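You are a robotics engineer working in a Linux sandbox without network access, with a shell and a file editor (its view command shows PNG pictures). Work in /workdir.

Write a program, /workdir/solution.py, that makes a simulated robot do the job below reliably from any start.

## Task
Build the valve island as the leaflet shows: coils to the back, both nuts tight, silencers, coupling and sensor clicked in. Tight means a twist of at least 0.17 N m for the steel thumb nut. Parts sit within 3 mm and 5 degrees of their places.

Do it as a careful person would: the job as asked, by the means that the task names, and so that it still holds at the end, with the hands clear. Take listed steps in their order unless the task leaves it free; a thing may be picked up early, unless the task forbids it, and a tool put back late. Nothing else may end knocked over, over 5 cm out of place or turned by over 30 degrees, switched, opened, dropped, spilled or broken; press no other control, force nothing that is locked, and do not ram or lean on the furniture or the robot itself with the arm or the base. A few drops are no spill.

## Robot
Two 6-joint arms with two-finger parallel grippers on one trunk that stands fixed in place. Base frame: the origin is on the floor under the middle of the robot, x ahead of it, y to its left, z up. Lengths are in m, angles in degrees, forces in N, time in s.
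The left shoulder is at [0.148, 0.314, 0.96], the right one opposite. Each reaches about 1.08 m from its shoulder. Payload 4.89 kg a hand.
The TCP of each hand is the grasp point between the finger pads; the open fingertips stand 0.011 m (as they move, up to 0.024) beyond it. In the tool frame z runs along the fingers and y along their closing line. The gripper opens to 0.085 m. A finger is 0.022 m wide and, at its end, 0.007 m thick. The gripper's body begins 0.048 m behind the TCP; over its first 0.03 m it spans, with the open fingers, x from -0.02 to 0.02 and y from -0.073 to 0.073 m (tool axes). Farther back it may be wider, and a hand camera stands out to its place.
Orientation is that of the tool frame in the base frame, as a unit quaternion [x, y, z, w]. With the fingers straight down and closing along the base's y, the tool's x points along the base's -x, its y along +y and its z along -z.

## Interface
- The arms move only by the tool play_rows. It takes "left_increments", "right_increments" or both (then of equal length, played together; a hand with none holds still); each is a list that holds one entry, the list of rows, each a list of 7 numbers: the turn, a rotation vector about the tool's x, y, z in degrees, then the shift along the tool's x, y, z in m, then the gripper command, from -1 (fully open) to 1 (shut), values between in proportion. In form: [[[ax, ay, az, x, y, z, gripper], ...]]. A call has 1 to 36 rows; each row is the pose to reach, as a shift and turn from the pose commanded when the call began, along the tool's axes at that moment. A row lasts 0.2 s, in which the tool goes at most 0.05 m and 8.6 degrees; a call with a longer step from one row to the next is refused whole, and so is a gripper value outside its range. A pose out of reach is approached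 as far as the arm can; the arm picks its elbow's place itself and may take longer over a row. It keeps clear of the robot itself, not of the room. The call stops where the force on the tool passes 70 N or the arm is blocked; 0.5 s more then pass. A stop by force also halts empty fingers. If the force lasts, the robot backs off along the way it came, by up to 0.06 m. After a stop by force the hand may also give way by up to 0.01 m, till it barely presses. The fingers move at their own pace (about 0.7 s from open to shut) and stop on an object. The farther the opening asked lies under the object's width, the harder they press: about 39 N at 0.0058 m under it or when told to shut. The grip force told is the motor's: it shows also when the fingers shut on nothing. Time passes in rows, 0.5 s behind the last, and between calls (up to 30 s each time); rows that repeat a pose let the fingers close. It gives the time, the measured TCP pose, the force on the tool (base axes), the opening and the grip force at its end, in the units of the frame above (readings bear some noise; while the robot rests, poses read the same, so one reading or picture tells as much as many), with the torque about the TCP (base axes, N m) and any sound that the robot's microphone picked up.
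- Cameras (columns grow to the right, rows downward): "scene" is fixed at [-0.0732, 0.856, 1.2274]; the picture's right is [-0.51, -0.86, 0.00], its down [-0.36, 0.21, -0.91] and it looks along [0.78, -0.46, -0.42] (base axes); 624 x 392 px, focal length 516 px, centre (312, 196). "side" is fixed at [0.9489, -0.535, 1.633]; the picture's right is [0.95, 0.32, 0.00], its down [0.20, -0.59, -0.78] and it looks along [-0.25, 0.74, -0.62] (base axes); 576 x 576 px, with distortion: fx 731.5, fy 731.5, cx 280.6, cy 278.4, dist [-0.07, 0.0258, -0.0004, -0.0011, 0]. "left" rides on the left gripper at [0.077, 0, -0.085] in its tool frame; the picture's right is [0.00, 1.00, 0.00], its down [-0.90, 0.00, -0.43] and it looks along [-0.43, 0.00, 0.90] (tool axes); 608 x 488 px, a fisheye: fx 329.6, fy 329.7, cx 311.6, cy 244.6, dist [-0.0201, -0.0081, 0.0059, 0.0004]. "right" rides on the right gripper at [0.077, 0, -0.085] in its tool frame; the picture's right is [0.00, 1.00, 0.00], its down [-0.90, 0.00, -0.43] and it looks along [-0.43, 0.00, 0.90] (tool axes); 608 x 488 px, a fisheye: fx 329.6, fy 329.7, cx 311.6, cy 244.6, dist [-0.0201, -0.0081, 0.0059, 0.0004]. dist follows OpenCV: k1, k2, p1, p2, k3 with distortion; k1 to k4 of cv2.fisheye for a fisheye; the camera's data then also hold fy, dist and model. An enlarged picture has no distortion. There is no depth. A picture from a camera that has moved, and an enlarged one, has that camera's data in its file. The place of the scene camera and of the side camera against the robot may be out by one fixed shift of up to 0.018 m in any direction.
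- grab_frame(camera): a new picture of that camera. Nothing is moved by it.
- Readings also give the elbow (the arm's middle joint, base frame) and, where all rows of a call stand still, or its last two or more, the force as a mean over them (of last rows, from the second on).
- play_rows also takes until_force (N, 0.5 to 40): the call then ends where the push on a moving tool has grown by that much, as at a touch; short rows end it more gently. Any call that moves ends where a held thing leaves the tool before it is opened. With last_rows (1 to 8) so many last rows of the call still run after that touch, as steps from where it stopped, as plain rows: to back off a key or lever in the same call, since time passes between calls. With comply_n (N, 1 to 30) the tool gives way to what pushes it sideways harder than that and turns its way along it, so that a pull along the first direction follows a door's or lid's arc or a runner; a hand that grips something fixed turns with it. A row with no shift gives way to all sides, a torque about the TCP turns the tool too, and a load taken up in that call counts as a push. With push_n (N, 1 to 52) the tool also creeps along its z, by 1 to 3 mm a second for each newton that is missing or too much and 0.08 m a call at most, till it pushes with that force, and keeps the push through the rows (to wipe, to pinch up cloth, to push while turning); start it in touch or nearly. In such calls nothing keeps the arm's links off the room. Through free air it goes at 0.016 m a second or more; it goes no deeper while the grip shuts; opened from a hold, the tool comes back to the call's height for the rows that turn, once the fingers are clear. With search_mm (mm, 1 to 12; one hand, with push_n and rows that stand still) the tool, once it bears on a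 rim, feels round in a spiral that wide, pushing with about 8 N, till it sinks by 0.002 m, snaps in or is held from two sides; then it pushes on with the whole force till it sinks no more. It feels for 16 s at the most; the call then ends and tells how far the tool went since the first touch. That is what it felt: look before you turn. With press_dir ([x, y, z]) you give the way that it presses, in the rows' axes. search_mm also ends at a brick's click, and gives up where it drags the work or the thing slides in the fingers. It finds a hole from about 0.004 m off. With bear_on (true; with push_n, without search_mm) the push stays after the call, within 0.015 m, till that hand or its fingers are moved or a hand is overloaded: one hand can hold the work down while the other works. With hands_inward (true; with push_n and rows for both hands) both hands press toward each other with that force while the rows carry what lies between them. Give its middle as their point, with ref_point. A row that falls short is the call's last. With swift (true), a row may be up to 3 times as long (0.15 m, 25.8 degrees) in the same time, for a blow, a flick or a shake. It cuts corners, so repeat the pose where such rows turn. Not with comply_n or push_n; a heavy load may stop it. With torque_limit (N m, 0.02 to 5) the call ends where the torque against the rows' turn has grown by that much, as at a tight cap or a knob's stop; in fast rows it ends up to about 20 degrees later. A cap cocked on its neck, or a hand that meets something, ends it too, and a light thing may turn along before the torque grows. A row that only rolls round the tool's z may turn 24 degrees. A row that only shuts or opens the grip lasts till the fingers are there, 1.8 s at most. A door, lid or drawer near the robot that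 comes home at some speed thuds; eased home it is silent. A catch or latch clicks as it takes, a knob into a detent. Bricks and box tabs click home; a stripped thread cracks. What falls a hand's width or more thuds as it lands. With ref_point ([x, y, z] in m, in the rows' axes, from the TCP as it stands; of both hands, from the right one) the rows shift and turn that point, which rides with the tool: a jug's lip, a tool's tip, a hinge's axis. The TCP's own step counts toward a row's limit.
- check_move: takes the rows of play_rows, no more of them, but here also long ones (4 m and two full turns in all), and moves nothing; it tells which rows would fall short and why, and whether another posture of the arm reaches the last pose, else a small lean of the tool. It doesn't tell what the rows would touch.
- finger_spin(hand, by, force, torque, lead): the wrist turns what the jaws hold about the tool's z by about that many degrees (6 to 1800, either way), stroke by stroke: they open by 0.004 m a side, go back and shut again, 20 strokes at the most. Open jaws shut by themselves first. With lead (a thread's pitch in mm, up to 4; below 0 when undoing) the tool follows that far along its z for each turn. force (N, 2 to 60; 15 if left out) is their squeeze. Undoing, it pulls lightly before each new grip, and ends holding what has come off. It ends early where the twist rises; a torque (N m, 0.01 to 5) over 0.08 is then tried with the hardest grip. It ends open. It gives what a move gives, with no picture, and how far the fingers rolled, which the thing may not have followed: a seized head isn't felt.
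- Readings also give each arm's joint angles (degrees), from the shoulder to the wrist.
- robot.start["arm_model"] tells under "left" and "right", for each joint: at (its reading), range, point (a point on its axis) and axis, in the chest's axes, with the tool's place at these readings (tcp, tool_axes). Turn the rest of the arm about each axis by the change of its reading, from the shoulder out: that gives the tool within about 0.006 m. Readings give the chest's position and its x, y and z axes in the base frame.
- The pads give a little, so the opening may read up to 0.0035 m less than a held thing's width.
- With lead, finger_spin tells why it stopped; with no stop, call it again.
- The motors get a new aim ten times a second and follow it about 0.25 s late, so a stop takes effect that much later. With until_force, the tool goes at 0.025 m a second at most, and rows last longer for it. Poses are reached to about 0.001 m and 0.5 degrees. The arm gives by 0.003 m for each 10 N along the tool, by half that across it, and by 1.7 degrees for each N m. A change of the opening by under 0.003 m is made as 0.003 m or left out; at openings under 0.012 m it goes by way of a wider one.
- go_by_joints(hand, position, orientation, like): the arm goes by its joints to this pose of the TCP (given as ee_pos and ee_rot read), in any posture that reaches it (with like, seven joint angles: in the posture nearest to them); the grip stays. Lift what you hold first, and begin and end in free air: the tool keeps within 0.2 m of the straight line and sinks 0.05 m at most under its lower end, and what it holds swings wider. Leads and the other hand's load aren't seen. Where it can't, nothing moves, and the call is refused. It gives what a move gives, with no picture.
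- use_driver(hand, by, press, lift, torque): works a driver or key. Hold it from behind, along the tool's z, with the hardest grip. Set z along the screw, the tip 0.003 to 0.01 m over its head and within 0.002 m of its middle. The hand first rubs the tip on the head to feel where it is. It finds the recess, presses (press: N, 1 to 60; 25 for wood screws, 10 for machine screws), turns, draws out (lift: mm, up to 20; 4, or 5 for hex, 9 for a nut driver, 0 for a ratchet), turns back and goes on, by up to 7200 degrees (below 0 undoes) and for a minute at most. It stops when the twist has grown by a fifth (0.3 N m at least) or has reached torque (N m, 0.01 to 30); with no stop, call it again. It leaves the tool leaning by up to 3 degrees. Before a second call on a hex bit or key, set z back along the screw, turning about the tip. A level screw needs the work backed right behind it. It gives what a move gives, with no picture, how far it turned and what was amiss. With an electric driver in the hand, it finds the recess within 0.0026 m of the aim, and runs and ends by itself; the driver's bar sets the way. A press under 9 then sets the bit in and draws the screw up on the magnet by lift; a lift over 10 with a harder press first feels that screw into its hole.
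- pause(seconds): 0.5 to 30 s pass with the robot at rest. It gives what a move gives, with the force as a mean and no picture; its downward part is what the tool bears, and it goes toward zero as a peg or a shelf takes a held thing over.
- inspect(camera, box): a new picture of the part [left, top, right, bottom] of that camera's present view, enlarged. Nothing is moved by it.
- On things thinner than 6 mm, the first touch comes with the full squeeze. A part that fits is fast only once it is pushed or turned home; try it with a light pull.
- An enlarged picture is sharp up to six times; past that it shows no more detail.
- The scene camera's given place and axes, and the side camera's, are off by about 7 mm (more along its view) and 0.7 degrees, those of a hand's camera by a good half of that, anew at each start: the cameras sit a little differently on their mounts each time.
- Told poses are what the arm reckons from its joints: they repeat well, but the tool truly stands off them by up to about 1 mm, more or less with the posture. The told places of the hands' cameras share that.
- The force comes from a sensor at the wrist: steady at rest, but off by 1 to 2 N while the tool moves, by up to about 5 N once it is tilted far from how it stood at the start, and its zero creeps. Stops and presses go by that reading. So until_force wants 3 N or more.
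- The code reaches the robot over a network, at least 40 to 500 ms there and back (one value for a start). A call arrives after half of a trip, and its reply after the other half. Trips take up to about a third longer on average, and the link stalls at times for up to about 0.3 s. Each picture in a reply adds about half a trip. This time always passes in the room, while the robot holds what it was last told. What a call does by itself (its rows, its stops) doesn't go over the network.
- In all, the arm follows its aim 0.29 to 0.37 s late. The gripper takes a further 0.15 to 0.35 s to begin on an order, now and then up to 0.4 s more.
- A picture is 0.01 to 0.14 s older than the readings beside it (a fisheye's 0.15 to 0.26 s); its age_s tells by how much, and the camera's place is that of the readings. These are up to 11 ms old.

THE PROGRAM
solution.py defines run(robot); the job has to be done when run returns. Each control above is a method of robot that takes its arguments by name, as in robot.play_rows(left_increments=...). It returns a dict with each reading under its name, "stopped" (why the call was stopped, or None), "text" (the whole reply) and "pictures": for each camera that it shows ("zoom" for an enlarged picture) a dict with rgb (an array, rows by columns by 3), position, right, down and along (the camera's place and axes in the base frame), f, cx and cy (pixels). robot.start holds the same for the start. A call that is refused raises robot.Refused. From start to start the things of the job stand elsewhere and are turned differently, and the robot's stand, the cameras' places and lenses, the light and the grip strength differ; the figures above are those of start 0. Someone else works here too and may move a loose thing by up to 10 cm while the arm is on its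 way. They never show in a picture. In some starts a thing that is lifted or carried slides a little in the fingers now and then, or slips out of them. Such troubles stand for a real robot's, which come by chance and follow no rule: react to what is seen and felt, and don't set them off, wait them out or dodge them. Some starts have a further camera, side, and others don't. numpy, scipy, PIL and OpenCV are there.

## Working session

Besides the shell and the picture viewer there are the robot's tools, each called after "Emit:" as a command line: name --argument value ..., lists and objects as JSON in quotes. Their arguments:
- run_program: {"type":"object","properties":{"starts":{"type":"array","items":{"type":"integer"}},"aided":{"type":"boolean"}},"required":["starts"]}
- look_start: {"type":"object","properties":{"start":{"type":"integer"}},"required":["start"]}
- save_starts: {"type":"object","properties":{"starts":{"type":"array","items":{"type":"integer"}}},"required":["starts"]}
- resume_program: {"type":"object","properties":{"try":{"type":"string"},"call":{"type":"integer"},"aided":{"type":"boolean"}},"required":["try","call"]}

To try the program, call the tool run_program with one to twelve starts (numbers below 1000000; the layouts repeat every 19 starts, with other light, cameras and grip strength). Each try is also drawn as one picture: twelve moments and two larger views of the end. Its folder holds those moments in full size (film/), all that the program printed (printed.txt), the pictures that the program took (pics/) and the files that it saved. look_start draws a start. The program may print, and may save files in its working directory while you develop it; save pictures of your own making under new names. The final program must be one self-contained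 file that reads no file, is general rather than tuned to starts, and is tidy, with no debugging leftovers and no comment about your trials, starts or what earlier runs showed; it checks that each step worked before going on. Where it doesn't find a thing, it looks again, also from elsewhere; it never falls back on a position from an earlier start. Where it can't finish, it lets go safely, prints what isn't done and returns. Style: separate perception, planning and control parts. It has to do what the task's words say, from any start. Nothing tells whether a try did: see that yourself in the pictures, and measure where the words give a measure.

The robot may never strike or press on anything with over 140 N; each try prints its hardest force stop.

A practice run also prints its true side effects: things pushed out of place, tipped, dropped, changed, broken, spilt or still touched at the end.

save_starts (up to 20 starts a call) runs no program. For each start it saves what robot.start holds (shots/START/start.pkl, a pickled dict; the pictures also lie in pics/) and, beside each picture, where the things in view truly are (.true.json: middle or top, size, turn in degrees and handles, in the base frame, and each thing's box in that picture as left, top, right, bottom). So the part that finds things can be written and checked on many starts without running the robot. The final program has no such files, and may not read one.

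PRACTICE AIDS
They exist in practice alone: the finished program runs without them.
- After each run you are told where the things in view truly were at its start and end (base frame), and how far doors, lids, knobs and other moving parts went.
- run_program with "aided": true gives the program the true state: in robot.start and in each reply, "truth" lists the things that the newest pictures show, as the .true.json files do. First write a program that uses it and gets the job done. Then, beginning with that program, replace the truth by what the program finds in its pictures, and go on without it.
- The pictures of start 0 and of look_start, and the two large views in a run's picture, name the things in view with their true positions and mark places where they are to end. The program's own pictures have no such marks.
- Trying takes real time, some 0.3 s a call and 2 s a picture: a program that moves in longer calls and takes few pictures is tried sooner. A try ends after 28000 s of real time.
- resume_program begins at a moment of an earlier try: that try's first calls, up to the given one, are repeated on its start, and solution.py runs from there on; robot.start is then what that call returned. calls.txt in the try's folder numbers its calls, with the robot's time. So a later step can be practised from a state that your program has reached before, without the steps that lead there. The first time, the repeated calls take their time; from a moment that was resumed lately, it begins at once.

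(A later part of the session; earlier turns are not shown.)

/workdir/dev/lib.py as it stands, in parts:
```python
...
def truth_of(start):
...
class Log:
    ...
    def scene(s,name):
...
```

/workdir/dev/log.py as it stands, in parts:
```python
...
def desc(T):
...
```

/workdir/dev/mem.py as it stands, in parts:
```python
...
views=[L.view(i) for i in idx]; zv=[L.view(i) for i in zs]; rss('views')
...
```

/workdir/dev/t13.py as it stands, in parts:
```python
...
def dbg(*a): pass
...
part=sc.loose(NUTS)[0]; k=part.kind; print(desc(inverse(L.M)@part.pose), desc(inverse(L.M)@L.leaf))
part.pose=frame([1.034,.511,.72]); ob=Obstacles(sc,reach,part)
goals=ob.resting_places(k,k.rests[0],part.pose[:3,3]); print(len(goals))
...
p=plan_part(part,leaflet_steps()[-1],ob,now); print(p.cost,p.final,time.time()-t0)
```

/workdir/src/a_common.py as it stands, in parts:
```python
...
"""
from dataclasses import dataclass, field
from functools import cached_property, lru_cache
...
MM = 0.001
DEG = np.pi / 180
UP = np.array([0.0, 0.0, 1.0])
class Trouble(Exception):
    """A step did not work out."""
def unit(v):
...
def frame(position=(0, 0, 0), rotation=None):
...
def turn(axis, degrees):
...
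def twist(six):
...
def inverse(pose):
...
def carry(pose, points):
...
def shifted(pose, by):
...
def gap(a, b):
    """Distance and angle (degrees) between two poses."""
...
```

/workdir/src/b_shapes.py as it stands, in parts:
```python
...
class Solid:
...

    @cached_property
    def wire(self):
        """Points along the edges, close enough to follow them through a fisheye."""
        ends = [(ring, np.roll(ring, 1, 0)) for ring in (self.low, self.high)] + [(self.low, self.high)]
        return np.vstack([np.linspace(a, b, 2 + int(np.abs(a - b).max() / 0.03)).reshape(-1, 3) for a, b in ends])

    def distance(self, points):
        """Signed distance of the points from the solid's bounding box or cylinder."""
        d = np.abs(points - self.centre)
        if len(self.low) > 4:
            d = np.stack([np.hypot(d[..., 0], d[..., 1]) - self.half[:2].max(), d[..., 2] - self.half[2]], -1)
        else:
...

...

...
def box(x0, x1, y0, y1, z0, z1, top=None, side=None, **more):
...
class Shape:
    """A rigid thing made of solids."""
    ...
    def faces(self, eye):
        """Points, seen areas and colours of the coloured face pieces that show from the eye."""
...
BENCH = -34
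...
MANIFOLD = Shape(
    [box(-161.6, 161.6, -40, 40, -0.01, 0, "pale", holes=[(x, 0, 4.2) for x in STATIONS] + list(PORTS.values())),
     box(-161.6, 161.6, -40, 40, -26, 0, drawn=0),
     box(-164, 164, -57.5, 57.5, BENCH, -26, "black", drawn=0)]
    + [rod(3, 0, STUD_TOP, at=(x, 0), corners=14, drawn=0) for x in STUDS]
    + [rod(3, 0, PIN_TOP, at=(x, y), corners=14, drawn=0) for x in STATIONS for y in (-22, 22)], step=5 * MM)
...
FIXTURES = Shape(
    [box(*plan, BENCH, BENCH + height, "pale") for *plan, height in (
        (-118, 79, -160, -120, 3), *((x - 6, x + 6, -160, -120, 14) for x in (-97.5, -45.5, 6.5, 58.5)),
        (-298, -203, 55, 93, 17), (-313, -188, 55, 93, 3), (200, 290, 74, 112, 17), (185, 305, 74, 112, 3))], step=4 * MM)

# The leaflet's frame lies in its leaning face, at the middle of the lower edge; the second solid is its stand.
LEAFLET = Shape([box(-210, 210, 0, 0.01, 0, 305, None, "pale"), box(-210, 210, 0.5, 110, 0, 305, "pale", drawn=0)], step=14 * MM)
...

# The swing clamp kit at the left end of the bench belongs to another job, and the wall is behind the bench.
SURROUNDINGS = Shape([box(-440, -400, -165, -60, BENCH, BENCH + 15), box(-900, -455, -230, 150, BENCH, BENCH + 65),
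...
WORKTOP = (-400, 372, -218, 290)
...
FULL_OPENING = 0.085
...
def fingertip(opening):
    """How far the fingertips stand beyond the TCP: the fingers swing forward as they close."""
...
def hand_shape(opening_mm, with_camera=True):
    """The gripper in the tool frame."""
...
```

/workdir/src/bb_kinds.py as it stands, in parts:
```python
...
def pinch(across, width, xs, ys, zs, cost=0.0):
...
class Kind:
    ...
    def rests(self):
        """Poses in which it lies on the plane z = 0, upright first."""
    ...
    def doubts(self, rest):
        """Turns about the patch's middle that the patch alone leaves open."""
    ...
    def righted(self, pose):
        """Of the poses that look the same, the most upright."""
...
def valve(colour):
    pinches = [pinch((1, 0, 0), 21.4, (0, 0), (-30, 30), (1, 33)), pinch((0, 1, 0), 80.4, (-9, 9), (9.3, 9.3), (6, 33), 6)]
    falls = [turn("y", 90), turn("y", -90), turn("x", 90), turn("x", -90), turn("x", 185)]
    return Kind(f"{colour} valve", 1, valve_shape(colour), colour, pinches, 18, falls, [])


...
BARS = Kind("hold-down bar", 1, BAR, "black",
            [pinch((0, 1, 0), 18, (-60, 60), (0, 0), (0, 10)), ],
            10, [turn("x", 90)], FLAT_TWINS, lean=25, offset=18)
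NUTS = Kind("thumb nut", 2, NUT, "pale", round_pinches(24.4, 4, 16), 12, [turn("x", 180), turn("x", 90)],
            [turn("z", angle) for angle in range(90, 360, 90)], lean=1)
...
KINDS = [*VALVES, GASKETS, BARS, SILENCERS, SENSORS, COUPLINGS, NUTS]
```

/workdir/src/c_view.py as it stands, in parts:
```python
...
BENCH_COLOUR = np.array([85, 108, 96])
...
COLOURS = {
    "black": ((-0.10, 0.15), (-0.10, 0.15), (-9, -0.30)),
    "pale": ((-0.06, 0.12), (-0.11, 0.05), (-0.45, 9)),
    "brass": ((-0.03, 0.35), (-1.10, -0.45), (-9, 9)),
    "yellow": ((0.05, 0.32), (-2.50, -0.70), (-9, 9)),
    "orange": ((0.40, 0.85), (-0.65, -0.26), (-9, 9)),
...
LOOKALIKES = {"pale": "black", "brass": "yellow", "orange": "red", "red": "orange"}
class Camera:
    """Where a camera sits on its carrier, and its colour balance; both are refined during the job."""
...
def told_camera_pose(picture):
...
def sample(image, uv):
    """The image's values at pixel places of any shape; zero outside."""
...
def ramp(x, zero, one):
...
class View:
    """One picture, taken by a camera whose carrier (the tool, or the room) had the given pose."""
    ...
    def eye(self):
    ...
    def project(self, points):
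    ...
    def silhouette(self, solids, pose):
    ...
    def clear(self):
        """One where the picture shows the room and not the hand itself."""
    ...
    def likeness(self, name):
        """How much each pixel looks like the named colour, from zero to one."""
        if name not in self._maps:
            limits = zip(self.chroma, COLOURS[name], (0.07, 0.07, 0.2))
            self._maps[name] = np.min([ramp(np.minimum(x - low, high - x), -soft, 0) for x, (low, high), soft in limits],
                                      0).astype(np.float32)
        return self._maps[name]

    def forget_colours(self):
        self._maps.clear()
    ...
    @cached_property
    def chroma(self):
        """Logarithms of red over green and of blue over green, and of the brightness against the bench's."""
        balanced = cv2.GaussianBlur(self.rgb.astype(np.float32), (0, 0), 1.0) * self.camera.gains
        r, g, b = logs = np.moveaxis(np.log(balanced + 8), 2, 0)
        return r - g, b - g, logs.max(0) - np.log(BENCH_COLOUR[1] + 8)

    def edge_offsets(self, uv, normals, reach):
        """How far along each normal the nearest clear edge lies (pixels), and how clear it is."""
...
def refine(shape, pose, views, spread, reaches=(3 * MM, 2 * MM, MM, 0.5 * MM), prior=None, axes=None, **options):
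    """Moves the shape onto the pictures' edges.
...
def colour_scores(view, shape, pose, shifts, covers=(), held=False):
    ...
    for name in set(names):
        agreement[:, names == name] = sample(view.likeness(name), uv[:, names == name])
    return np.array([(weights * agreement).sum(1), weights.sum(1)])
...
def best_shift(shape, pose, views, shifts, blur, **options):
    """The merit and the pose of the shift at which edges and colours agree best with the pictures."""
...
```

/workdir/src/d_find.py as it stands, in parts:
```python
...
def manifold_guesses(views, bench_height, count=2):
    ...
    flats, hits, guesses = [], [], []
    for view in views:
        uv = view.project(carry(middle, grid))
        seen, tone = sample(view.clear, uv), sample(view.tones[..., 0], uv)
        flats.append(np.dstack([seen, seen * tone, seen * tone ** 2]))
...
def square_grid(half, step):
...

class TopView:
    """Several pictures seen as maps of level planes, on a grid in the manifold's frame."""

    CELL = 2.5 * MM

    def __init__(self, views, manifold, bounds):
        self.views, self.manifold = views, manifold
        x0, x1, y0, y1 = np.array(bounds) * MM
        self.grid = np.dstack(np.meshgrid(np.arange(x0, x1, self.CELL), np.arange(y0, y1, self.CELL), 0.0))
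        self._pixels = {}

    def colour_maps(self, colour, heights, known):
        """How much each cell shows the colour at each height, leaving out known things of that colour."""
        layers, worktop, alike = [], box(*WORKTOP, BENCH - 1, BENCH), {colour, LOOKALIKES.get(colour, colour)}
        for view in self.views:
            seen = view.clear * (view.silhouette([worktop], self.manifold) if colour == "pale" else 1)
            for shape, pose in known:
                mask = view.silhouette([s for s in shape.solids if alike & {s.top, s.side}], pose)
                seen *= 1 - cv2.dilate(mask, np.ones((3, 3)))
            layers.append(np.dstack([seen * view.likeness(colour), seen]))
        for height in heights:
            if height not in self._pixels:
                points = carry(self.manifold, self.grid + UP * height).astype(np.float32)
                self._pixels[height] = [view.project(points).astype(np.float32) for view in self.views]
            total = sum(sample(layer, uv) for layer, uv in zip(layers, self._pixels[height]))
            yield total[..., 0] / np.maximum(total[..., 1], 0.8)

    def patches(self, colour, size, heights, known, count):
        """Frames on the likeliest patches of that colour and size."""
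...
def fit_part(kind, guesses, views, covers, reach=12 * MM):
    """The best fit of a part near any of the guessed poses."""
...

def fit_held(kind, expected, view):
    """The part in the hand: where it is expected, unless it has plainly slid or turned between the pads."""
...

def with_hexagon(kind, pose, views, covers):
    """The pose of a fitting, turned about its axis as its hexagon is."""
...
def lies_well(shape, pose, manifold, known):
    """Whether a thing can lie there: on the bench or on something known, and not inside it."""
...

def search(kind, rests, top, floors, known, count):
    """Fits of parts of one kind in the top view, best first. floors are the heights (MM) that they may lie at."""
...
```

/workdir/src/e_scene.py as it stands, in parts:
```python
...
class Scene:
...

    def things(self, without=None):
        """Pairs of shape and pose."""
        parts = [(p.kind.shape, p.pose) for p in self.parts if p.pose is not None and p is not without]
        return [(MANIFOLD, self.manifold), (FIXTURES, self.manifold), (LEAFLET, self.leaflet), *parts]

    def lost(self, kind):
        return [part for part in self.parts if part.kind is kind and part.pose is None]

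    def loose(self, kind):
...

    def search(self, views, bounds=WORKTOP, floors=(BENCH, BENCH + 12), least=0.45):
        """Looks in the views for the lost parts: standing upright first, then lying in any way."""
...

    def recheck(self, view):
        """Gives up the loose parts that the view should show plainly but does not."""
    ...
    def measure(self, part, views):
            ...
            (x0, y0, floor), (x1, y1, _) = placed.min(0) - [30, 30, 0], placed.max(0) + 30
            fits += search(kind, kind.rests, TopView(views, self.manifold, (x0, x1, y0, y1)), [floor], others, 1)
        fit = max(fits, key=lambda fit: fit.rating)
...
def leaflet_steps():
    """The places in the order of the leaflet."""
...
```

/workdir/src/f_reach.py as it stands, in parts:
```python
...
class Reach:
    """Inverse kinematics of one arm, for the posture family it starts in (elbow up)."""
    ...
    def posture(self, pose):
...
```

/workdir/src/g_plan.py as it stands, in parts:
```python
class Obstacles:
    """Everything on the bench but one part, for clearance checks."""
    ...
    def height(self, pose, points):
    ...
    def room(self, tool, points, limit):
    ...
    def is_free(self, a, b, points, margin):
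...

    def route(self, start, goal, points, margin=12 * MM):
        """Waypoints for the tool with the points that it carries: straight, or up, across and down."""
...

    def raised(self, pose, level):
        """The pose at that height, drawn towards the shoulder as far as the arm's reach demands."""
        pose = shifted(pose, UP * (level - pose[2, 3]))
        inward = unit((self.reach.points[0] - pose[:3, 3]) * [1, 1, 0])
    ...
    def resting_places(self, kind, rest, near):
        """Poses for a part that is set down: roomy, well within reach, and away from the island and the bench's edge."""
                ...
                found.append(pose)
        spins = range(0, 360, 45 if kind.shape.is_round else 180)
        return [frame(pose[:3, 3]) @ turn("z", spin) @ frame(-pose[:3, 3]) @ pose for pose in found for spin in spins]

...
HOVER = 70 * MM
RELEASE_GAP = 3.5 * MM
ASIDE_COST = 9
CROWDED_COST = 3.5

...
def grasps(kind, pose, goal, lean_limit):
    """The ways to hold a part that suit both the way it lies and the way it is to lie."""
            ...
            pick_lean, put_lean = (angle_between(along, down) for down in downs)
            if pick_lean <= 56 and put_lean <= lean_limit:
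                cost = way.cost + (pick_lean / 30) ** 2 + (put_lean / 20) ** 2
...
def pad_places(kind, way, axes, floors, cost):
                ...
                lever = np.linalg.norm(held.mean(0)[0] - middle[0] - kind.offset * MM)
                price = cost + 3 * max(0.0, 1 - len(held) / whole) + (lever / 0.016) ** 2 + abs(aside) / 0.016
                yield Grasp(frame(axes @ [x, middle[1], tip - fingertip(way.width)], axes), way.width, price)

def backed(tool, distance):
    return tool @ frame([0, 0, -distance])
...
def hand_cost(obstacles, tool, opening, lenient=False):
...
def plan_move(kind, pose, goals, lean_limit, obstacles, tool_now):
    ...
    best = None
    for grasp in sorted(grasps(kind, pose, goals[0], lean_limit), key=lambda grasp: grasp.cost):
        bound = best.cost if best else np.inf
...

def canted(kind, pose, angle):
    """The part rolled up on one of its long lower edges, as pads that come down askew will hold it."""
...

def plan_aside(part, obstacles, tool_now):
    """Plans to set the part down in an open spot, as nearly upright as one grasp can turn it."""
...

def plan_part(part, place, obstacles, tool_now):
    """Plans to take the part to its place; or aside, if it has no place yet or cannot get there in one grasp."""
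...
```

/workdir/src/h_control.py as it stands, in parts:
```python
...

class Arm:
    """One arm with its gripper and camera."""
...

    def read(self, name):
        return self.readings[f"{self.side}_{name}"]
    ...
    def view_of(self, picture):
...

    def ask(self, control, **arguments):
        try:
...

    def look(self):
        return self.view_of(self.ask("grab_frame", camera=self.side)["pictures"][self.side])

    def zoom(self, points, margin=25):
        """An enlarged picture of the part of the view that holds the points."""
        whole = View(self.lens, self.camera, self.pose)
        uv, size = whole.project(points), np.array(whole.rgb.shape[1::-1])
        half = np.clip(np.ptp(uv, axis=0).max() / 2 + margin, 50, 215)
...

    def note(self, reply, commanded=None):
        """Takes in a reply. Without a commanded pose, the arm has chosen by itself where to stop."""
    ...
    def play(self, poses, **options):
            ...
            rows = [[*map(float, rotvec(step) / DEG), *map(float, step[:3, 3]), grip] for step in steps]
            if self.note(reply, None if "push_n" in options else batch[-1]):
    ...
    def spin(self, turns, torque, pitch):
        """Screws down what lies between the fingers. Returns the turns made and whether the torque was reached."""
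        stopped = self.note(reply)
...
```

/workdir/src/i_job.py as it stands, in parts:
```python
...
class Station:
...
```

View /tmp/m.png

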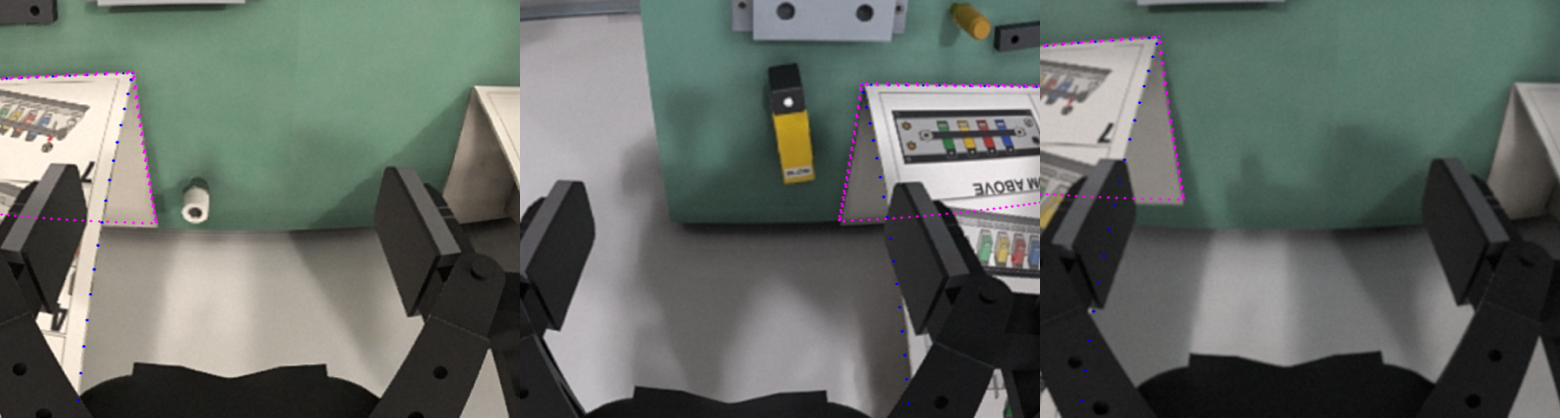

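```bash
cd /workdir; cat > dev/edit.py <<'EOF'
def sub(path, old, new, count=1):
    path='/workdir/src/'+path
    s=open(path).read()
    assert s.count(old)>=1, (path, old)
    open(path,'w').write(s.replace(old,new,count))
def between(path, first, last, new):
    """replace from the text first up to (not including) the text last"""
    path='/workdir/src/'+path
    s=open(path).read(); a=s.index(first); b=s.index(last,a+1) if last else len(s)
    open(path,'w').write(s[:a]+new+s[b:])
EOF
python3 - <<'EOF'
exec(open('/workdir/dev/edit.py').read())
# leaflet
between('b_shapes.py',"# The leaflet's frame lies","# The swing clamp kit",'''# The leaflet's frame lies in its leaning face, at the middle of the lower edge. It stands on a flat foot.
LEAFLET = Shape([box(-210, 210, 0, 0.01, 0, 305, None, "pale"), box(-210, 210, 0.5, 5, 0, 305, "pale", drawn=0),
                 box(-130, 130, 5, 110, 0, 305, drawn=0)], step=14 * MM)
LEAFLET_FOOT = Shape([box(-210, 210, 2, 145, -1, 2, "pale", drawn=0)], step=14 * MM)
LEAFLET_LEAN = 20.5

''')
between('e_scene.py','    def things(self','    def lost(','''    def things(self, without=None):
        """Pairs of shape and pose; the manifold is the first."""
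        parts = [(p.kind.shape, p.pose) for p in self.parts if p.pose is not None and p is not without]
        return [(MANIFOLD, self.manifold), (FIXTURES, self.manifold), (LEAFLET, self.leaflet),
                (LEAFLET_FOOT, self.leaflet @ turn("x", LEAFLET_LEAN)), *parts]

''')
# swatches
sub('b_shapes.py','''    def distance(self, points):
        return np.min([s.distance(points) for s in self.solids], axis=0)
''','''    @cached_property
    def swatches(self):
        """A sparse set of points, normals and colours from the coloured outer faces."""
        points, normals, areas, colours = self._faces
        shares = areas * colours.astype(bool) * (self.distance(points + normals * MM) > 0.5 * MM)
        chosen = np.random.default_rng(0).choice(len(points), 160, p=shares / shares.sum())
        return points[chosen], normals[chosen], colours[chosen]

    def distance(self, points):
        return np.min([s.distance(points) for s in self.solids], axis=0)
''')
# memory
sub('c_view.py','''            self._maps[name] = np.min([ramp(np.minimum(x - low, high - x), -soft, 0) for x, (low, high), soft in limits],
                                      0).astype(np.float32)
        return self._maps[name]
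''','''            shares = [ramp(np.minimum(x - low, high - x), -soft, 0) for x, (low, high), soft in limits]
            self._maps[name] = (255 * np.min(shares, 0)).astype(np.uint8)
        return self._maps[name]
''')
sub('c_view.py','like the named colour, from zero to one.','like the named colour, from 0 to 255.')
sub('c_view.py','sample(view.likeness(name), uv[:, names == name])','sample(view.likeness(name), uv[:, names == name]) / 255')
between('c_view.py','    def forget_colours(self):','    def edge_offsets','''    def chroma(self):
        """Logarithms of red over green and of blue over green, and of the brightness against the bench's."""
        balanced = cv2.GaussianBlur(self.rgb.astype(np.float32), (0, 0), 1.0) * self.camera.gains
        r, g, b = logs = np.moveaxis(np.log(balanced + 8), 2, 0)
        return r - g, b - g, logs.max(0) - np.float32(np.log(BENCH_COLOUR[1] + 8))

''')
sub('c_view.py','zip(self.chroma, COLOURS','zip(self.chroma(), COLOURS')
sub('d_find.py','''    for view in views:
        view.forget_colours()
''','')
between('d_find.py','class TopView:','    def patches(','''class TopView:
    """Several pictures seen as maps of level planes, on a grid in the manifold's frame."""

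    CELL = 2.5 * MM

    def __init__(self, views, manifold, bounds):
        self.views, self.manifold = views, manifold
        x0, x1, y0, y1 = np.array(bounds) * MM
        self.grid = np.dstack(np.meshgrid(np.arange(x0, x1, self.CELL), np.arange(y0, y1, self.CELL), 0.0))

    def unexplained(self, view, colour, known):
        """Two layers: how much the picture shows the colour apart from known things, and where it could do so."""
        seen, alike = view.clear.copy(), {colour, LOOKALIKES.get(colour, colour)}
        if colour == "pale":
            seen *= view.silhouette([box(*WORKTOP, BENCH - 1, BENCH)], self.manifold)
        for shape, pose in known:
            mask = view.silhouette([s for s in shape.solids if alike & {s.top, s.side}], pose)
            seen *= 1 - cv2.dilate(mask, np.ones((3, 3)))
        return np.dstack([seen * view.likeness(colour) / 255, seen])

    def colour_maps(self, colour, heights, known):
        """How much each cell shows the colour at each height."""
        points = carry(self.manifold, self.grid + np.multiply.outer(heights, UP)[:, None, None]).astype(np.float32)
        total = sum(sample(self.unexplained(view, colour, known), view.project(points)) for view in self.views)
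        return total[..., 0] / np.maximum(total[..., 1], 0.8)

''')
# held
between('d_find.py','def fit_held(','def with_hexagon','''def fit_held(kind, expected, views, covers):
    """The part in the hand: where it is expected, unless it has plainly slid or turned between the pads.

    The first view is that of the hand's own camera.
    """
    tool = views[0].carrier
    options = dict(covers=[(views[0].hand, tool), *covers], held=True)

    def best(reach, step, tilts, spread):
        shifts = square_grid(reach, step)[:, [0, 2, 1]] @ tool[:3, :3].T
        hits = [best_shift(kind.shape, tool @ turn("y", tilt) @ inverse(tool) @ expected, views, shifts, step, **options)
                for tilt in tilts]
        fits = [refine(kind.shape, pose, views, spread, (1.2 * step, 0.7 * MM, 0.5 * MM), axes=tool,
                       prior=expected if reach < 3 * MM else None, **options)
                for _, pose in sorted(hits, key=lambda hit: -hit[0])[:3]]
        return max(fits, key=lambda fit: fit.rating)

    still = best(2 * MM, 0.5 * MM, (-2, 0, 2), (1, 0.7, 0.7, 1, 1.5, 1))
    slid = best(14 * MM, MM, range(-30, 31, 3), (3, 0.7, 3, 1, 5, 1))
    dbg("   still", f"{still.rating:.2f} slid {slid.rating:.2f}")
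    return slid if slid.rating > still.rating + 0.06 else still


''')
between('d_find.py','def search(kind',None,'''def tumbled_guesses(kind, point, top, known):
    """Poses of a part that lies askew near the point: a swarm of them is bred for agreement with its colours."""
    points, normals, colours = kind.shape.swatches
    points, rng = points - kind.shape.centre, np.random.default_rng(0)
    layers = [{name: top.unexplained(view, name, known) @ np.float32([1, -0.3]) for name in set(colours)} for view in top.views]

    def merits(turns, centres):
        world, agreeing, facing = points @ turns.transpose(0, 2, 1) + centres[:, None], 0, 0
        for view, layer in zip(top.views, layers):
            uv = view.project(world)
            weights = np.maximum(np.sum(normals @ turns.transpose(0, 2, 1) * unit(view.eye - world), 2), 0)
            agreeing += sum((sample(layer[name], uv[:, colours == name]) * weights[:, colours == name]).sum(1) for name in layer)
            facing += weights.sum(1)
        return agreeing / facing

    turns, centres = Rotation.random(3000, rng).as_matrix(), point + rng.normal(0, kind.shape.radius / 6, (3000, 3))
    for survivors, spread in ((60, 1.0), (40, 0.6), (20, 0.35), (12, 0.2), (12, 0.1)):
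        ranked, best = np.argsort(-merits(turns, centres))[:400], []
        for i in ranked:
            if len(best) < survivors and all(np.sum(turns[i] * turns[j]) < 1 + 2 * np.cos(20 * DEG) for j in best):
                best.append(i)
        parents = np.r_[best, np.resize(best, 1500)]
        noise = rng.normal(0, spread, (len(parents), 6)) * (np.arange(len(parents)) >= len(best))[:, None]
        turns = Rotation.from_rotvec(noise[:, :3] * 10 * DEG).as_matrix() @ turns[parents]
        centres = centres[parents] + noise[:, 3:] * 5 * MM
    return [frame(centre, axes) @ frame(-kind.shape.centre) for axes, centre in zip(turns[:len(best)], centres)]


def resting_fits(kind, rests, top, floors, known, count):
    """Fits of parts that lie in the given ways at any of the heights (MM)."""
    for rest in rests:
        middle, size = kind.patch(rest)
        heights = [round(floor + middle[2] / MM) // 4 * 4 * MM for floor in floors]
        for patch in top.patches(kind.colour, size, heights, known, count + 2):
            yield fit_part(kind, [patch @ spin @ frame(-middle) @ rest for spin in kind.doubts(rest)], top.views, known)


def tumbled_fits(kind, top, floors, known, count):
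    """Fits of parts that lean on something, at any angle."""
    heights = np.arange(min(floors) + 4, max(floors) + 30, 8) * MM
    for patch in top.patches(kind.colour, np.full(2, kind.patch(kind.rests[0])[1].min()), heights, known, count + 1):
        yield fit_part(kind, tumbled_guesses(kind, patch[:3, 3], top, known), top.views, known, reach=6 * MM)


def distinct(kind, fits, manifold, known):
    """The fits that make sense, best first, without doubles."""
    found = []
    for fit in sorted(fits, key=lambda fit: -fit.rating):
        centres = [carry(other.pose, kind.shape.centre) for other in found]
        is_new = all(np.linalg.norm(carry(fit.pose, kind.shape.centre) - centre) > 14 * MM for centre in centres)
        if is_new and lies_well(kind.shape, fit.pose, manifold, known):
            found.append(fit)
    return found
''')
between('e_scene.py','    def search(self','    def recheck(','''    def search(self, views, bounds=WORKTOP, floors=(BENCH, BENCH + 12), kinds=KINDS):
        """Looks in the views for the lost parts: for those that plainly stand upright first, then lying in any way."""
        top = TopView(views, self.manifold, bounds)
        for thorough, least in ((False, 0.6), (True, 0.45)):
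            for kind in kinds:
                lost, known = self.lost(kind), self.things()
                if lost:
                    fits = self.candidates(kind, top, floors, known, len(lost), thorough)
                    for part, fit in zip(lost, fits):
                        if fit.rating > least:
                            part.pose = kind.righted(fit.pose)
                        dbg("search", kind.name, thorough, f"{fit.rating:.2f}", desc(inverse(self.manifold) @ fit.pose)) if fit.rating < 0.6 or len(floors) > 2 or thorough else None

    def candidates(self, kind, top, floors, known, count, thorough=True):
        """Fits of parts of the kind, best first. The less usual ways to lie count only if they fit plainly better."""
        found = distinct(kind, resting_fits(kind, kind.rests[:1], top, floors, known, count), self.manifold, known)
        for fits in (resting_fits(kind, kind.rests[1:], top, floors, known, count), tumbled_fits(kind, top, floors, known, count)):
            if thorough and sum(fit.rating > 0.75 for fit in found) < count:
                others = [replace(fit, support=0.93 * fit.support) for fit in fits]
                found = distinct(kind, found + others, self.manifold, known)
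        return found

''')
sub('e_scene.py','''search(kind, kind.rests, TopView(views, self.manifold, (x0, x1, y0, y1)), [floor], others, 1)''','''self.candidates(kind, TopView(views, self.manifold, (x0, x1, y0, y1)), [floor], others, 1)''')
sub('a_common.py','import dataclass, field','import dataclass, replace')
sub('bb_kinds.py','''pinch((0, 1, 0), 80.4, (-9, 9), (9.3, 9.3), (6, 33), 6)]''','''pinch((0, 1, 0), 80.4, (-9, 9), (9.3, 9.3), (6, 33), 6),
               pinch((0, 0, 1), 33.8, (-10, 10), (-30, 18), (16.9, 16.9), 2)]''')
sub('bb_kinds.py','''[pinch((0, 1, 0), 18, (-60, 60), (0, 0), (0, 10)), ],''','''[pinch((0, 1, 0), 18, (-60, 60), (0, 0), (0, 10))],''')

# control: room camera
between('h_control.py','class Arm:','    def read(self','''def ask(robot, control, **arguments):
    try:
        return getattr(robot, control)(**arguments)
    except robot.Refused as refusal:
        raise Trouble(f"the robot refused: {refusal}") from refusal


def enlarge(robot, name, whole, points, margin):
    """An enlarged picture of the part of a camera's whole view that holds the points."""
    uv, size = whole.project(points), np.array(whole.rgb.shape[1::-1])
    half = np.clip(np.ptp(uv, axis=0).max() / 2 + margin, 50, 0.44 * size.min())
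    middle = np.clip((uv.max(0) + uv.min(0)) / 2, half, size - half)
    corners = [int(round(c)) for c in (*(middle - half), *(middle + half))]
    return ask(robot, "inspect", camera=name, box=corners)["pictures"]["zoom"]


class RoomCamera:
    """A camera that is fixed in the room."""

    def __init__(self, robot, name):
        self.robot, self.name = robot, name
        picture = robot.start["pictures"][name]
        self.camera = Camera(told_camera_pose(picture))
        self.first_view = View(picture, self.camera, np.eye(4))

    def zoom(self, points, carrier, margin=15):
        return View(enlarge(self.robot, self.name, self.first_view, points, margin), self.camera, carrier)


class Arm:
    """One arm with its gripper and camera."""

    def __init__(self, robot, side):
        self.robot, self.side, self.readings = robot, side, robot.start
        chest = frame(robot.start["chest position"], np.transpose(robot.start["chest axes"]))
        self.reach = Reach(robot.start["arm_model"][side], chest)
        self.asked_opening = FULL_OPENING
        self.commanded, self.confirmations = self.pose, 0
        self.sounds = []
        self.lens = robot.start["pictures"].get(side) or ask(robot, "grab_frame", camera=side)["pictures"][side]
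        self.told_mount = inverse(self.pose) @ told_camera_pose(self.lens)
        self.camera = Camera(self.told_mount)

''')
between('h_control.py','    def ask(self','    def note(self','''    def look(self):
        return self.view_of(ask(self.robot, "grab_frame", camera=self.side)["pictures"][self.side])

    def zoom(self, points, margin=25):
        return self.view_of(enlarge(self.robot, self.side, View(self.lens, self.camera, self.pose), points, margin))

''')
sub('h_control.py','self.ask("play_rows", ','ask(self.robot, "play_rows", ')
sub('h_control.py','self.ask("finger_spin", ','ask(self.robot, "finger_spin", ')

# planning
between('g_plan.py','def plan_aside(','def plan_part(','''def rights_from(kind, pose, obstacles):
    """Whether a part that lay so could be taken up in a way that turns it further upright."""
    better = [rest for rest in kind.rests if rest[2, 2] > pose[2, 2] + 0.3]
    return not better or any(hand_cost(obstacles, pose @ grasp.tool, min(FULL_OPENING, grasp.width + 12 * MM)) < 2.5
                             for rest in better for grasp in cheapest(grasps(kind, pose, rest, LEAN_LIMIT), 12))


def plan_aside(part, obstacles, tool_now):
    """Plans to set the part down in an open spot, as nearly upright as one grasp can turn it."""
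    kind = part.kind
    for rest in sorted(kind.rests, key=lambda rest: -round(rest[2, 2], 1)):
        if rest[2, 2] < part.pose[2, 2] - 0.75:
            break
        goals = [goal for goal in obstacles.resting_places(kind, rest, part.pose[:3, 3]) if rights_from(kind, goal, obstacles)]
        plans = []
        for angle in (0, 7, -7, 12, -12) if goals and kind is BARS else (0,) if goals else ():
            plan = plan_move(kind, canted(kind, part.pose, angle), goals, LEAN_LIMIT, obstacles, tool_now)
            if plan:
                plan.final, plan.cost = False, plan.cost + ASIDE_COST + abs(angle) / 6
                plans.append(plan)
                if plan.cost < ASIDE_COST + 2:
                    break
        if plans:
            return min(plans, key=lambda plan: plan.cost)
    return None


''')
sub('g_plan.py','if pick_lean <= 56 and','if pick_lean <= LEAN_LIMIT and')
sub('g_plan.py','ASIDE_COST = 9\n','LEAN_LIMIT = 56\nASIDE_COST = 9\n')
sub('g_plan.py','''def backed(tool, distance):''','''def cheapest(choices, count=None):
    return sorted(choices, key=lambda choice: choice.cost)[:count]


def backed(tool, distance):''')
sub('g_plan.py','for grasp in sorted(grasps(kind, pose, goals[0], lean_limit), key=lambda grasp: grasp.cost):','for grasp in cheapest(grasps(kind, pose, goals[0], lean_limit)):')
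sub('g_plan.py','spins = range(0, 360, 45 if kind.shape.is_round else 180)','spins = range(0, 360, 180 if kind is BARS or rest[2, 2] > 0.9 and not kind.shape.is_round else 45)')
sub('g_plan.py','''        return [frame(pose[:3, 3]) @ turn("z", spin) @ frame(-pose[:3, 3]) @ pose for pose in found for spin in spins]''','''        return [frame(middle) @ turn("z", spin) @ frame(-middle) @ pose
                for pose in found for middle in [carry(pose, kind.shape.centre)] for spin in spins]''')
EOF
sed -i 's|^ob=Obstacles.*||' dev/t12.py; python3 - <<'EOF'
s=open('/workdir/dev/t12.py').read()
s=s[:s.index('part.pose=')]+'''
for r in (1,2,3,4,5):
  for yaw in (0,90,162,270):
    part.pose=frame([.75,.263,.72])@turn('z',yaw)@k.rests[r]; out=[]; t0=time.time(); part.set_aside=False
    for _ in range(5):
        try: p=plan_part(part,leaflet_steps()[4],Obstacles(sc,reach,part),now)
        except Trouble as e: out.append('FAIL'); break
        out.append(f"w{p.grasp.width*1e3:.0f} c{p.cost:.0f} z{p.goal[2,2]:.0f}"); part.pose=p.goal; part.set_aside=True
        if p.final: break
    print(r,yaw,out,round(time.time()-t0,1))
'''
open('/workdir/dev/t12.py','w').write(s)
EOF
python3 dev/t12.py; python3 dev/t13.py | tail -2; python3 dev/mem.py
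```

```text
1 0 ['w34 c12 z0', 'w80 c15 z1'] 3.1
1 90 ['w34 c11 z0', 'w80 c16 z1'] 3.3
1 162 ['w80 c16 z1'] 1.5
1 270 ['w80 c15 z1'] 0.7
2 0 ['w80 c23 z1', 'w21 c0 z1'] 0.9
2 90 ['w80 c14 z1'] 0.5
2 162 ['w34 c11 z0', 'w80 c14 z1'] 2.5
2 270 ['w34 c11 z0', 'w80 c14 z1'] 2.6
3 0 ['w21 c16 z1', 'w21 c1 z1'] 1.8
3 90 ['w34 c18 z0', 'w80 c16 z1'] 2.1
3 162 ['w21 c16 z1', 'w21 c1 z1'] 2.2
3 270 ['w21 c16 z1', 'w21 c1 z1'] 1.7
4 0 ['w21 c7 z1'] 0.0
4 90 ['w21 c7 z1'] 0.1
4 162 ['w21 c7 z1'] 0.1
4 270 ['w34 c18 z0', 'w80 c15 z1'] 1.9
5 0 ['w80 c23 z0', 'w80 c16 z1'] 1.5
5 90 ['w80 c23 z0', 'w80 c16 z1'] 1.4
5 162 ['w80 c23 z0', 'w80 c14 z1'] 2.2
5 270 ['w80 c24 z0', 'w80 c16 z1'] 1.9
50 96 [ 59.03  74.61    inf  10.43 169.1    0.     2.8   -2.25]
feasible []
start peak 10 now 10 cpu 0.0
import peak 95 now 96 cpu 0.6
log peak 105 now 105 cpu 0.6
views peak 123 now 123 cpu 2.0
guess peak 167 now 167 cpu 3.5
lock peak 220 now 220 cpu 7.7
cal peak 227 now 228 cpu 8.0
leaflet peak 282 now 251 cpu 10.7
search peak 376 now 332 cpu 47.2
0Traceback (most recent call last):
  File "/workdir/dev/t13.py", line 17, in <module>
    p=plan_part(part,leaflet_steps()[-1],ob,now); print(p.cost,p.final,time.time()-t0)
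  File "/workdir/src/g_plan.py", line 284, in plan_part
    raise Trouble(f"the hand cannot get at the {part.kind.name}")
Trouble: the hand cannot get at the thumb nut
```

```bash
cd /workdir; cat > dev/t15.py <<'EOF'
exec(open('/workdir/dev/lib.py').read())
def dbg(*a): pass
L=Log('runs/012_start1024'); sc=L.scene('right nut'); st=list(L.S.values())[0]['start']
reach=Reach(st['arm_model']['left'],frame(st['chest position']))
part=sc.loose(NUTS)[0]; part.pose=frame([1.034,.511,.7195]); ob=Obstacles(sc,reach,part)
out=[]
H=hand_shape(31)
for phi in range(-120,-19,10):
  for th in range(10,56,5):
    for psi in range(0,360,15):
        R=frame(rotation=L.M[:3,:3])@turn('z',phi)@turn('y',th)@turn('z',psi)@turn('y',180)
        cant=np.degrees(np.arcsin(R[2,1]))
        if abs(cant)>25: continue
        t=shifted(R,part.pose[:3,3]-R[:3,2]*fingertip(.031)); t=shifted(t,UP*(0.7e-3-ob.height(t,H.corners)))
        p=reach.posture(t)
        if p.bend<8 or abs(p.roll)>169: continue
        link=min(ob.distance(np.eye(4),reach.posture(backed(t,d)).links,.1) for d in (0,.07))
        room=min(ob.distance(backed(shifted(t,UP*.005),d),H.skin,.03) for d in (0,.015,.035,.07))
        if room>0.002 and link>0.05: out.append((abs(cant),phi,th,psi,p.bend,link*1e3,room*1e3))
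for o in sorted(out)[:25]: print(np.round(o))
EOF
python3 dev/t15.py
```

```text
[  0. -70.  45.   0.  22.  85.   2.]
[  0. -70.  50.   0.  21.  63.   6.]
[  9. -70.  35.  15.  17. 100.   3.]
[  9. -70.  35. 195.  17. 100.   3.]
[ 10. -70.  40.  15.  20. 100.   7.]
[ 10. -70.  40. 195.  20. 100.   7.]
[ 11. -70.  45.  15.  22.  88.   9.]
[ 11. -70.  45. 195.  22.  88.   9.]
[ 11. -70.  50.  15.  22.  67.   9.]
[ 11. -70.  50. 195.  22.  67.   8.]
[ 12. -70.  55. 195.  21.  51.   6.]
[ 14. -70.  30. 210.  11. 100.  11.]
[ 17. -80.  35. 210.  31. 100.   2.]
[ 17. -70.  35. 210.  17. 100.  11.]
[ 19. -80.  40. 210.  33. 100.   3.]
[ 19. -70.  40. 210.  21. 100.  12.]
[ 21. -70.  30. 225.  11. 100.   8.]
[ 21. -70.  45.  30.  22.  91.   4.]
[ 21. -80.  45. 210.  35.  90.   4.]
[ 21. -70.  45. 210.  22.  91.  13.]
[ 21. -80.  25. 300.  20.  96.   3.]
[ 21. -80.  25. 120.  20.  96.   3.]
[ 23. -80.  50.  30.  35.  70.   4.]
[ 23. -70.  50.  30.  22.  70.  13.]
[ 23. -80.  50. 210.  35.  70.   4.]
```

```bash
cd /workdir; python3 - <<'EOF'
exec(open('/workdir/dev/edit.py').read())
between('g_plan.py','    def route(self','    def raised(','''    def is_open(self, way, points, margin):
        return all(self.is_free(a, b, points, margin) for a, b in zip(way, way[1:]))

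    def route(self, start, goal, points, margin=12 * MM):
        """Waypoints for the tool with the points that it carries: straight, or up, across and down."""
        rooms = [self.room(pose, points, margin) for pose in (start, goal)]
        if min(rooms) > 0 and self.is_free(start, goal, points, max(min(rooms) - MM, 0.8 * min(rooms))):
            return [goal]
        for rise in np.arange(0, 0.32, 0.02):
            level = max(start[2, 3], goal[2, 3]) + rise
            for backs in ((0, 0), (0, HOVER), (HOVER, 0), (HOVER, HOVER)):
                up, down = ([pose, backed(pose, back), self.raised(backed(pose, back), level)]
                            for pose, back in zip((start, goal), backs))
                tops = [up[-1], down[-1]]
                ways = (tops, [tops[0], *map(self.drawn_forward, tops), tops[1]])
                across = next((way for way in ways if self.is_open(way, points, margin)), None)
                if across and all(room <= 0 or self.is_open(leg, points, 0.6 * room) for leg, room in zip((up, down), rooms)):
                    way = up + across + down[::-1]
                    return [b for a, b in zip(way, way[1:-1]) if max(gap(a, b)[0] / MM, gap(a, b)[1]) > 1] + [goal]
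                if not across and rise < 0.1:
                    break
        raise Trouble("there is no free way for the hand")

''')
sub('g_plan.py','''        """The pose at that height, drawn towards the shoulder as far as the arm's reach demands."""
        pose = shifted(pose, UP * (level - pose[2, 3]))''','''        """The pose at that height at least, drawn towards the shoulder as far as the arm's reach demands."""
        pose = shifted(pose, UP * max(level - pose[2, 3], 0))''')
sub('g_plan.py','price = cost + 3 * max(','price = cost + 6 * max(')
between('g_plan.py','def canted(','def rights_from','''def canted(kind, pose, axis, angle):
    """The part rolled up on its lower edge, as pads that come down askew will hold it."""
    centre = carry(pose, kind.shape.centre)
    rolled = frame(centre) @ twist(np.r_[0, 0, 0, unit(axis) * angle * DEG]) @ frame(-centre) @ pose
    lowest = [carry(p, kind.shape.corners)[:, 2].min() for p in (pose, rolled)]
    return shifted(rolled, UP * (lowest[0] - lowest[1]))


def variants(kind, pose):
    """Pairs of price and pose: other ways to regard the part, which may give the hand more room."""
    yield 0, pose
    if kind is BARS:
        yield from ((abs(angle) / 6, canted(kind, pose, pose[:3, 0], angle)) for angle in (7, -7, 12, -12))
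    elif kind.shape.is_round and pose[2, 2] > 0.9:
        yield from ((0, pose @ turn("z", angle)) for angle in (7.5, 3.75, 11.25))


''')
sub('g_plan.py','''        for angle in (0, 7, -7, 12, -12) if goals and kind is BARS else (0,) if goals else ():
            plan = plan_move(kind, canted(kind, part.pose, angle), goals, LEAN_LIMIT, obstacles, tool_now)
            if plan:
                plan.final, plan.cost = False, plan.cost + ASIDE_COST + abs(angle) / 6
''','''        for price, pose in variants(kind, part.pose) if goals else ():
            plan = plan_move(kind, pose, goals, LEAN_LIMIT, obstacles, tool_now)
            if plan:
                plan.final, plan.cost = False, plan.cost + ASIDE_COST + price
''')
sub('g_plan.py','ASIDE_COST = 9','ASIDE_COST = 6')
sub('bb_kinds.py','pinches, 18, falls, [])','pinches, 18, falls, [], lean=32)')
EOF
python3 dev/t13.py | tail -1; python3 dev/t12.py | head -20; python3 dev/plan.py runs/007_* runs/008_* 2>&1 | cut -c1-150
```

```text
16.858264212242172 False 3.6841483116149902
1 0 ['w34 c9 z0', 'w80 c20 z1', 'w21 c1 z1'] 2.7
1 90 ['w34 c8 z0', 'w80 c20 z1', 'w21 c1 z1'] 2.5
1 162 ['w80 c21 z1', 'w21 c1 z1'] 0.9
1 270 ['w80 c20 z1', 'w21 c1 z1'] 0.7
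2 0 ['w80 c21 z1', 'w21 c0 z1'] 0.5
2 90 ['w80 c20 z1', 'w21 c1 z1'] 0.6
2 162 ['w34 c9 z0', 'w80 c20 z1', 'w21 c1 z1'] 3.0
2 270 ['w34 c8 z0', 'w80 c19 z1', 'w21 c1 z1'] 3.0
3 0 ['w21 c13 z1', 'w21 c1 z1'] 0.7
3 90 ['w34 c15 z0', 'w80 c20 z1', 'w21 c1 z1'] 2.2
3 162 ['w21 c13 z1', 'w21 c1 z1'] 0.6
3 270 ['w21 c13 z1', 'w21 c1 z1'] 0.7
4 0 ['w21 c13 z1', 'w21 c0 z1'] 0.6
4 90 ['w21 c13 z1', 'w21 c0 z1'] 0.5
4 162 ['w21 c13 z1', 'w21 c0 z1'] 0.6
4 270 ['w34 c15 z0', 'w80 c20 z1', 'w21 c1 z1'] 2.2
5 0 ['w80 c20 z0', 'w80 c20 z1', 'w21 c1 z1'] 2.3
5 90 ['w80 c20 z0', 'w80 c20 z1', 'w21 c1 z1'] 2.0
5 162 ['w80 c20 z0', 'w80 c20 z1', 'w21 c1 z1'] 2.6
5 270 ['w80 c23 z0', 'w80 c20 z1', 'w21 c1 z1'] 2.7
1
   *hold-down bar  1.4s cost 6.7/0.4 w18 o30 lean 10/10 cant -0 tip [19.  0.  4.] ASIDE [-360.   22.  -34.]-90
4
   gasket 1        1.0s cost 2.9/2.8 w22 o34 lean 10/10 cant -0 tip [ 0. 16.  3.] 
   *hold-down bar 10.9s cost 7.9/0.4 w18 o30 lean 12/10 cant 7 tip [18.  0.  6.] ASIDE [-360.   82.  -34.]-45
   *silencer       1.0s cost 7.7/1.6 w16 o28 lean 10/10 cant -0 tip [ 0. -1. 25.] ASIDE [-240. -158.  -34.]0
6
   coupling        0.3s cost 10.8/10.6 w19 o31 lean 43/50 cant 2 tip [ 0. -1. 28.] 
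9
   gasket 4        0.1s cost 5.2/4.8 w62 o74 lean 35/10 cant 5 tip [-0.  0.  3.] 
   *coupling       0.6s cost 6.3/0.3 w19 o31 lean 0/0 cant -0 tip [ 0.  0. 21.] ASIDE [-260.  -58.  -34.]-0
   blue valve      3.3s cost 8.3/7.4 w21 o33 lean 31/30 cant 2 tip [ 0. 26. 22.] 
0
2
   *hold-down bar  1.1s cost 6.7/0.4 w18 o30 lean 10/10 cant -0 tip [-19.   0.   3.] ASIDE [-340.  -18.  -34.]90
   right nut       0.5s cost 16.1/9.4 w24 o36 lean 44/42 cant 15 tip [-0. -0. 10.] ASIDE [260. -38. -34.]45
3
   gasket 1        0.5s cost 3.0/1.6 w62 o74 lean 1/0 cant -0 tip [0. 0. 1.] 
   gasket 4        1.0s cost 2.6/2.1 w22 o34 lean 20/20 cant -0 tip [0. 5. 4.] 
5
   *hold-down bar  1.4s cost 6.6/0.4 w18 o30 lean 10/10 cant 0 tip [-19.   0.   3.] ASIDE [-360.   82.  -34.]90
   yellow valve    3.0s cost 2.9/0.4 w21 o28 lean 10/10 cant -0 tip [ 0. -0. 17.] 
   left nut        1.1s cost 7.6/1.4 w24 o36 lean 20/20 cant -0 tip [-1.  2.  4.] ASIDE [300. -78. -34.]-90
7
   gasket 1        1.0s cost 2.7/2.1 w22 o34 lean 20/20 cant 0 tip [0. 5. 4.] 
   *hold-down bar  1.3s cost 6.7/0.4 w18 o30 lean 10/10 cant -0 tip [19.  0.  3.] ASIDE [-360.   82.  -34.]-90
   *silencer       1.1s cost 7.7/1.6 w16 o28 lean 10/10 cant -0 tip [ 0. -1. 25.] ASIDE [240.  22. -34.]-45
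8
   *hold-down bar  1.0s cost 7.6/0.4 w18 o25 lean 10/10 cant -0 tip [-19.   0.   9.] ASIDE [-340.   82.  -34.]45
10
   *yellow valve   5.4s cost 14.5/8.1 w21 o33 lean 38/50 cant 1 tip [ 0. -3.  8.] ASIDE [ 294. -172.   15.]45
   *hold-down bar  2.0s cost 6.7/0.4 w18 o30 lean 10/10 cant 0 tip [-19.   0.   3.] ASIDE [-360.   82.  -34.]90
   yellow valve    1.0s cost 13.1/6.8 w21 o33 lean 50/40 cant 0 tip [ 0. -7. 25.] ASIDE [ 271. -158.  -34.]-90
   right nut       1.6s cost 6.4/0.4 w24 o36 lean 10/10 cant -0 tip [0. 1. 4.] ASIDE [280. -38. -34.]-45
11
12
13
   *hold-down bar  1.3s cost 6.7/0.4 w18 o30 lean 10/10 cant -0 tip [-19.   0.   3.] ASIDE [  21. -132.  -20.]-0
```

```bash
cd /workdir; python3 - <<'EOF'
exec(open('/workdir/dev/lib.py').read())
for s in range(19):
    print(s,[(t['name'],t['tilt'],round(t['centre'][2],3)) for t in truth_of(s) if t.get('tilt',0) and t['tilt']>8 and t['name'] not in('leaflet',) and any(k in t['name'] for k in ('valve','nut','bar','silencer','coupling','pressure'))])
EOF
```

```text
0 [('valve gasket', 24, 0.735), ('valve gasket', 12, 0.724)]
1 []
2 [('valve gasket', 12, 0.724)]
3 []
4 []
5 [('valve gasket', 9, 0.724)]
6 [('valve gasket', 26, 0.735), ('valve gasket', 24, 0.735), ('supply coupling', 92, 0.73)]
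7 []
8 [('valve gasket', 22, 0.734)]
9 [('valve gasket', 43, 0.732), ('valve gasket', 19, 0.732)]
10 [('valve gasket', 10, 0.725)]
11 [('valve gasket', 21, 0.733)]
12 [('valve gasket', 19, 0.732), ('valve gasket', 21, 0.733)]
13 []
14 []
15 [('valve gasket', 37, 0.731)]
16 [('valve gasket', 18, 0.732)]
17 [('valve gasket', 20, 0.733)]
18 [('valve gasket', 22, 0.734), ('valve gasket', 23, 0.734)]
```

```bash
cd /workdir; python3 - <<'EOF'
exec(open('/workdir/dev/lib.py').read())
for d in glob.glob('runs/00[78]_*'):
    s=int(d.split('start')[1])
    if s%19 in (10,2):
        M,L,P=pickle.load(open(d+'/det.pkl','rb'))
        for n,p in P:
            if n in('yellow valve','thumb nut'): print(s,n,desc(inverse(M)@p))
print([(t['name'],t['centre'],t['yaw']) for t in truth_of(10) if 'yellow' in t['name']])
EOF
```

```text
192 yellow valve [ 137.92 -128.63  -33.58] yaw -158.73 tilt 0.02
192 thumb nut [ 291.32 -159.56  -33.95] yaw -3.65 tilt 0.02
192 thumb nut [227.54 247.54 -18.23] yaw 13.39 tilt 84.60
200 yellow valve [200.47  14.01   9.56] yaw 82.51 tilt 177.90
200 thumb nut [226.77 -33.96 -36.14] yaw 5.40 tilt 0.02
200 thumb nut [335.1   76.92 -36.43] yaw 3.75 tilt 0.02
[('yellow valve', [0.84, 0.368, 0.74], -141.0)]
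```

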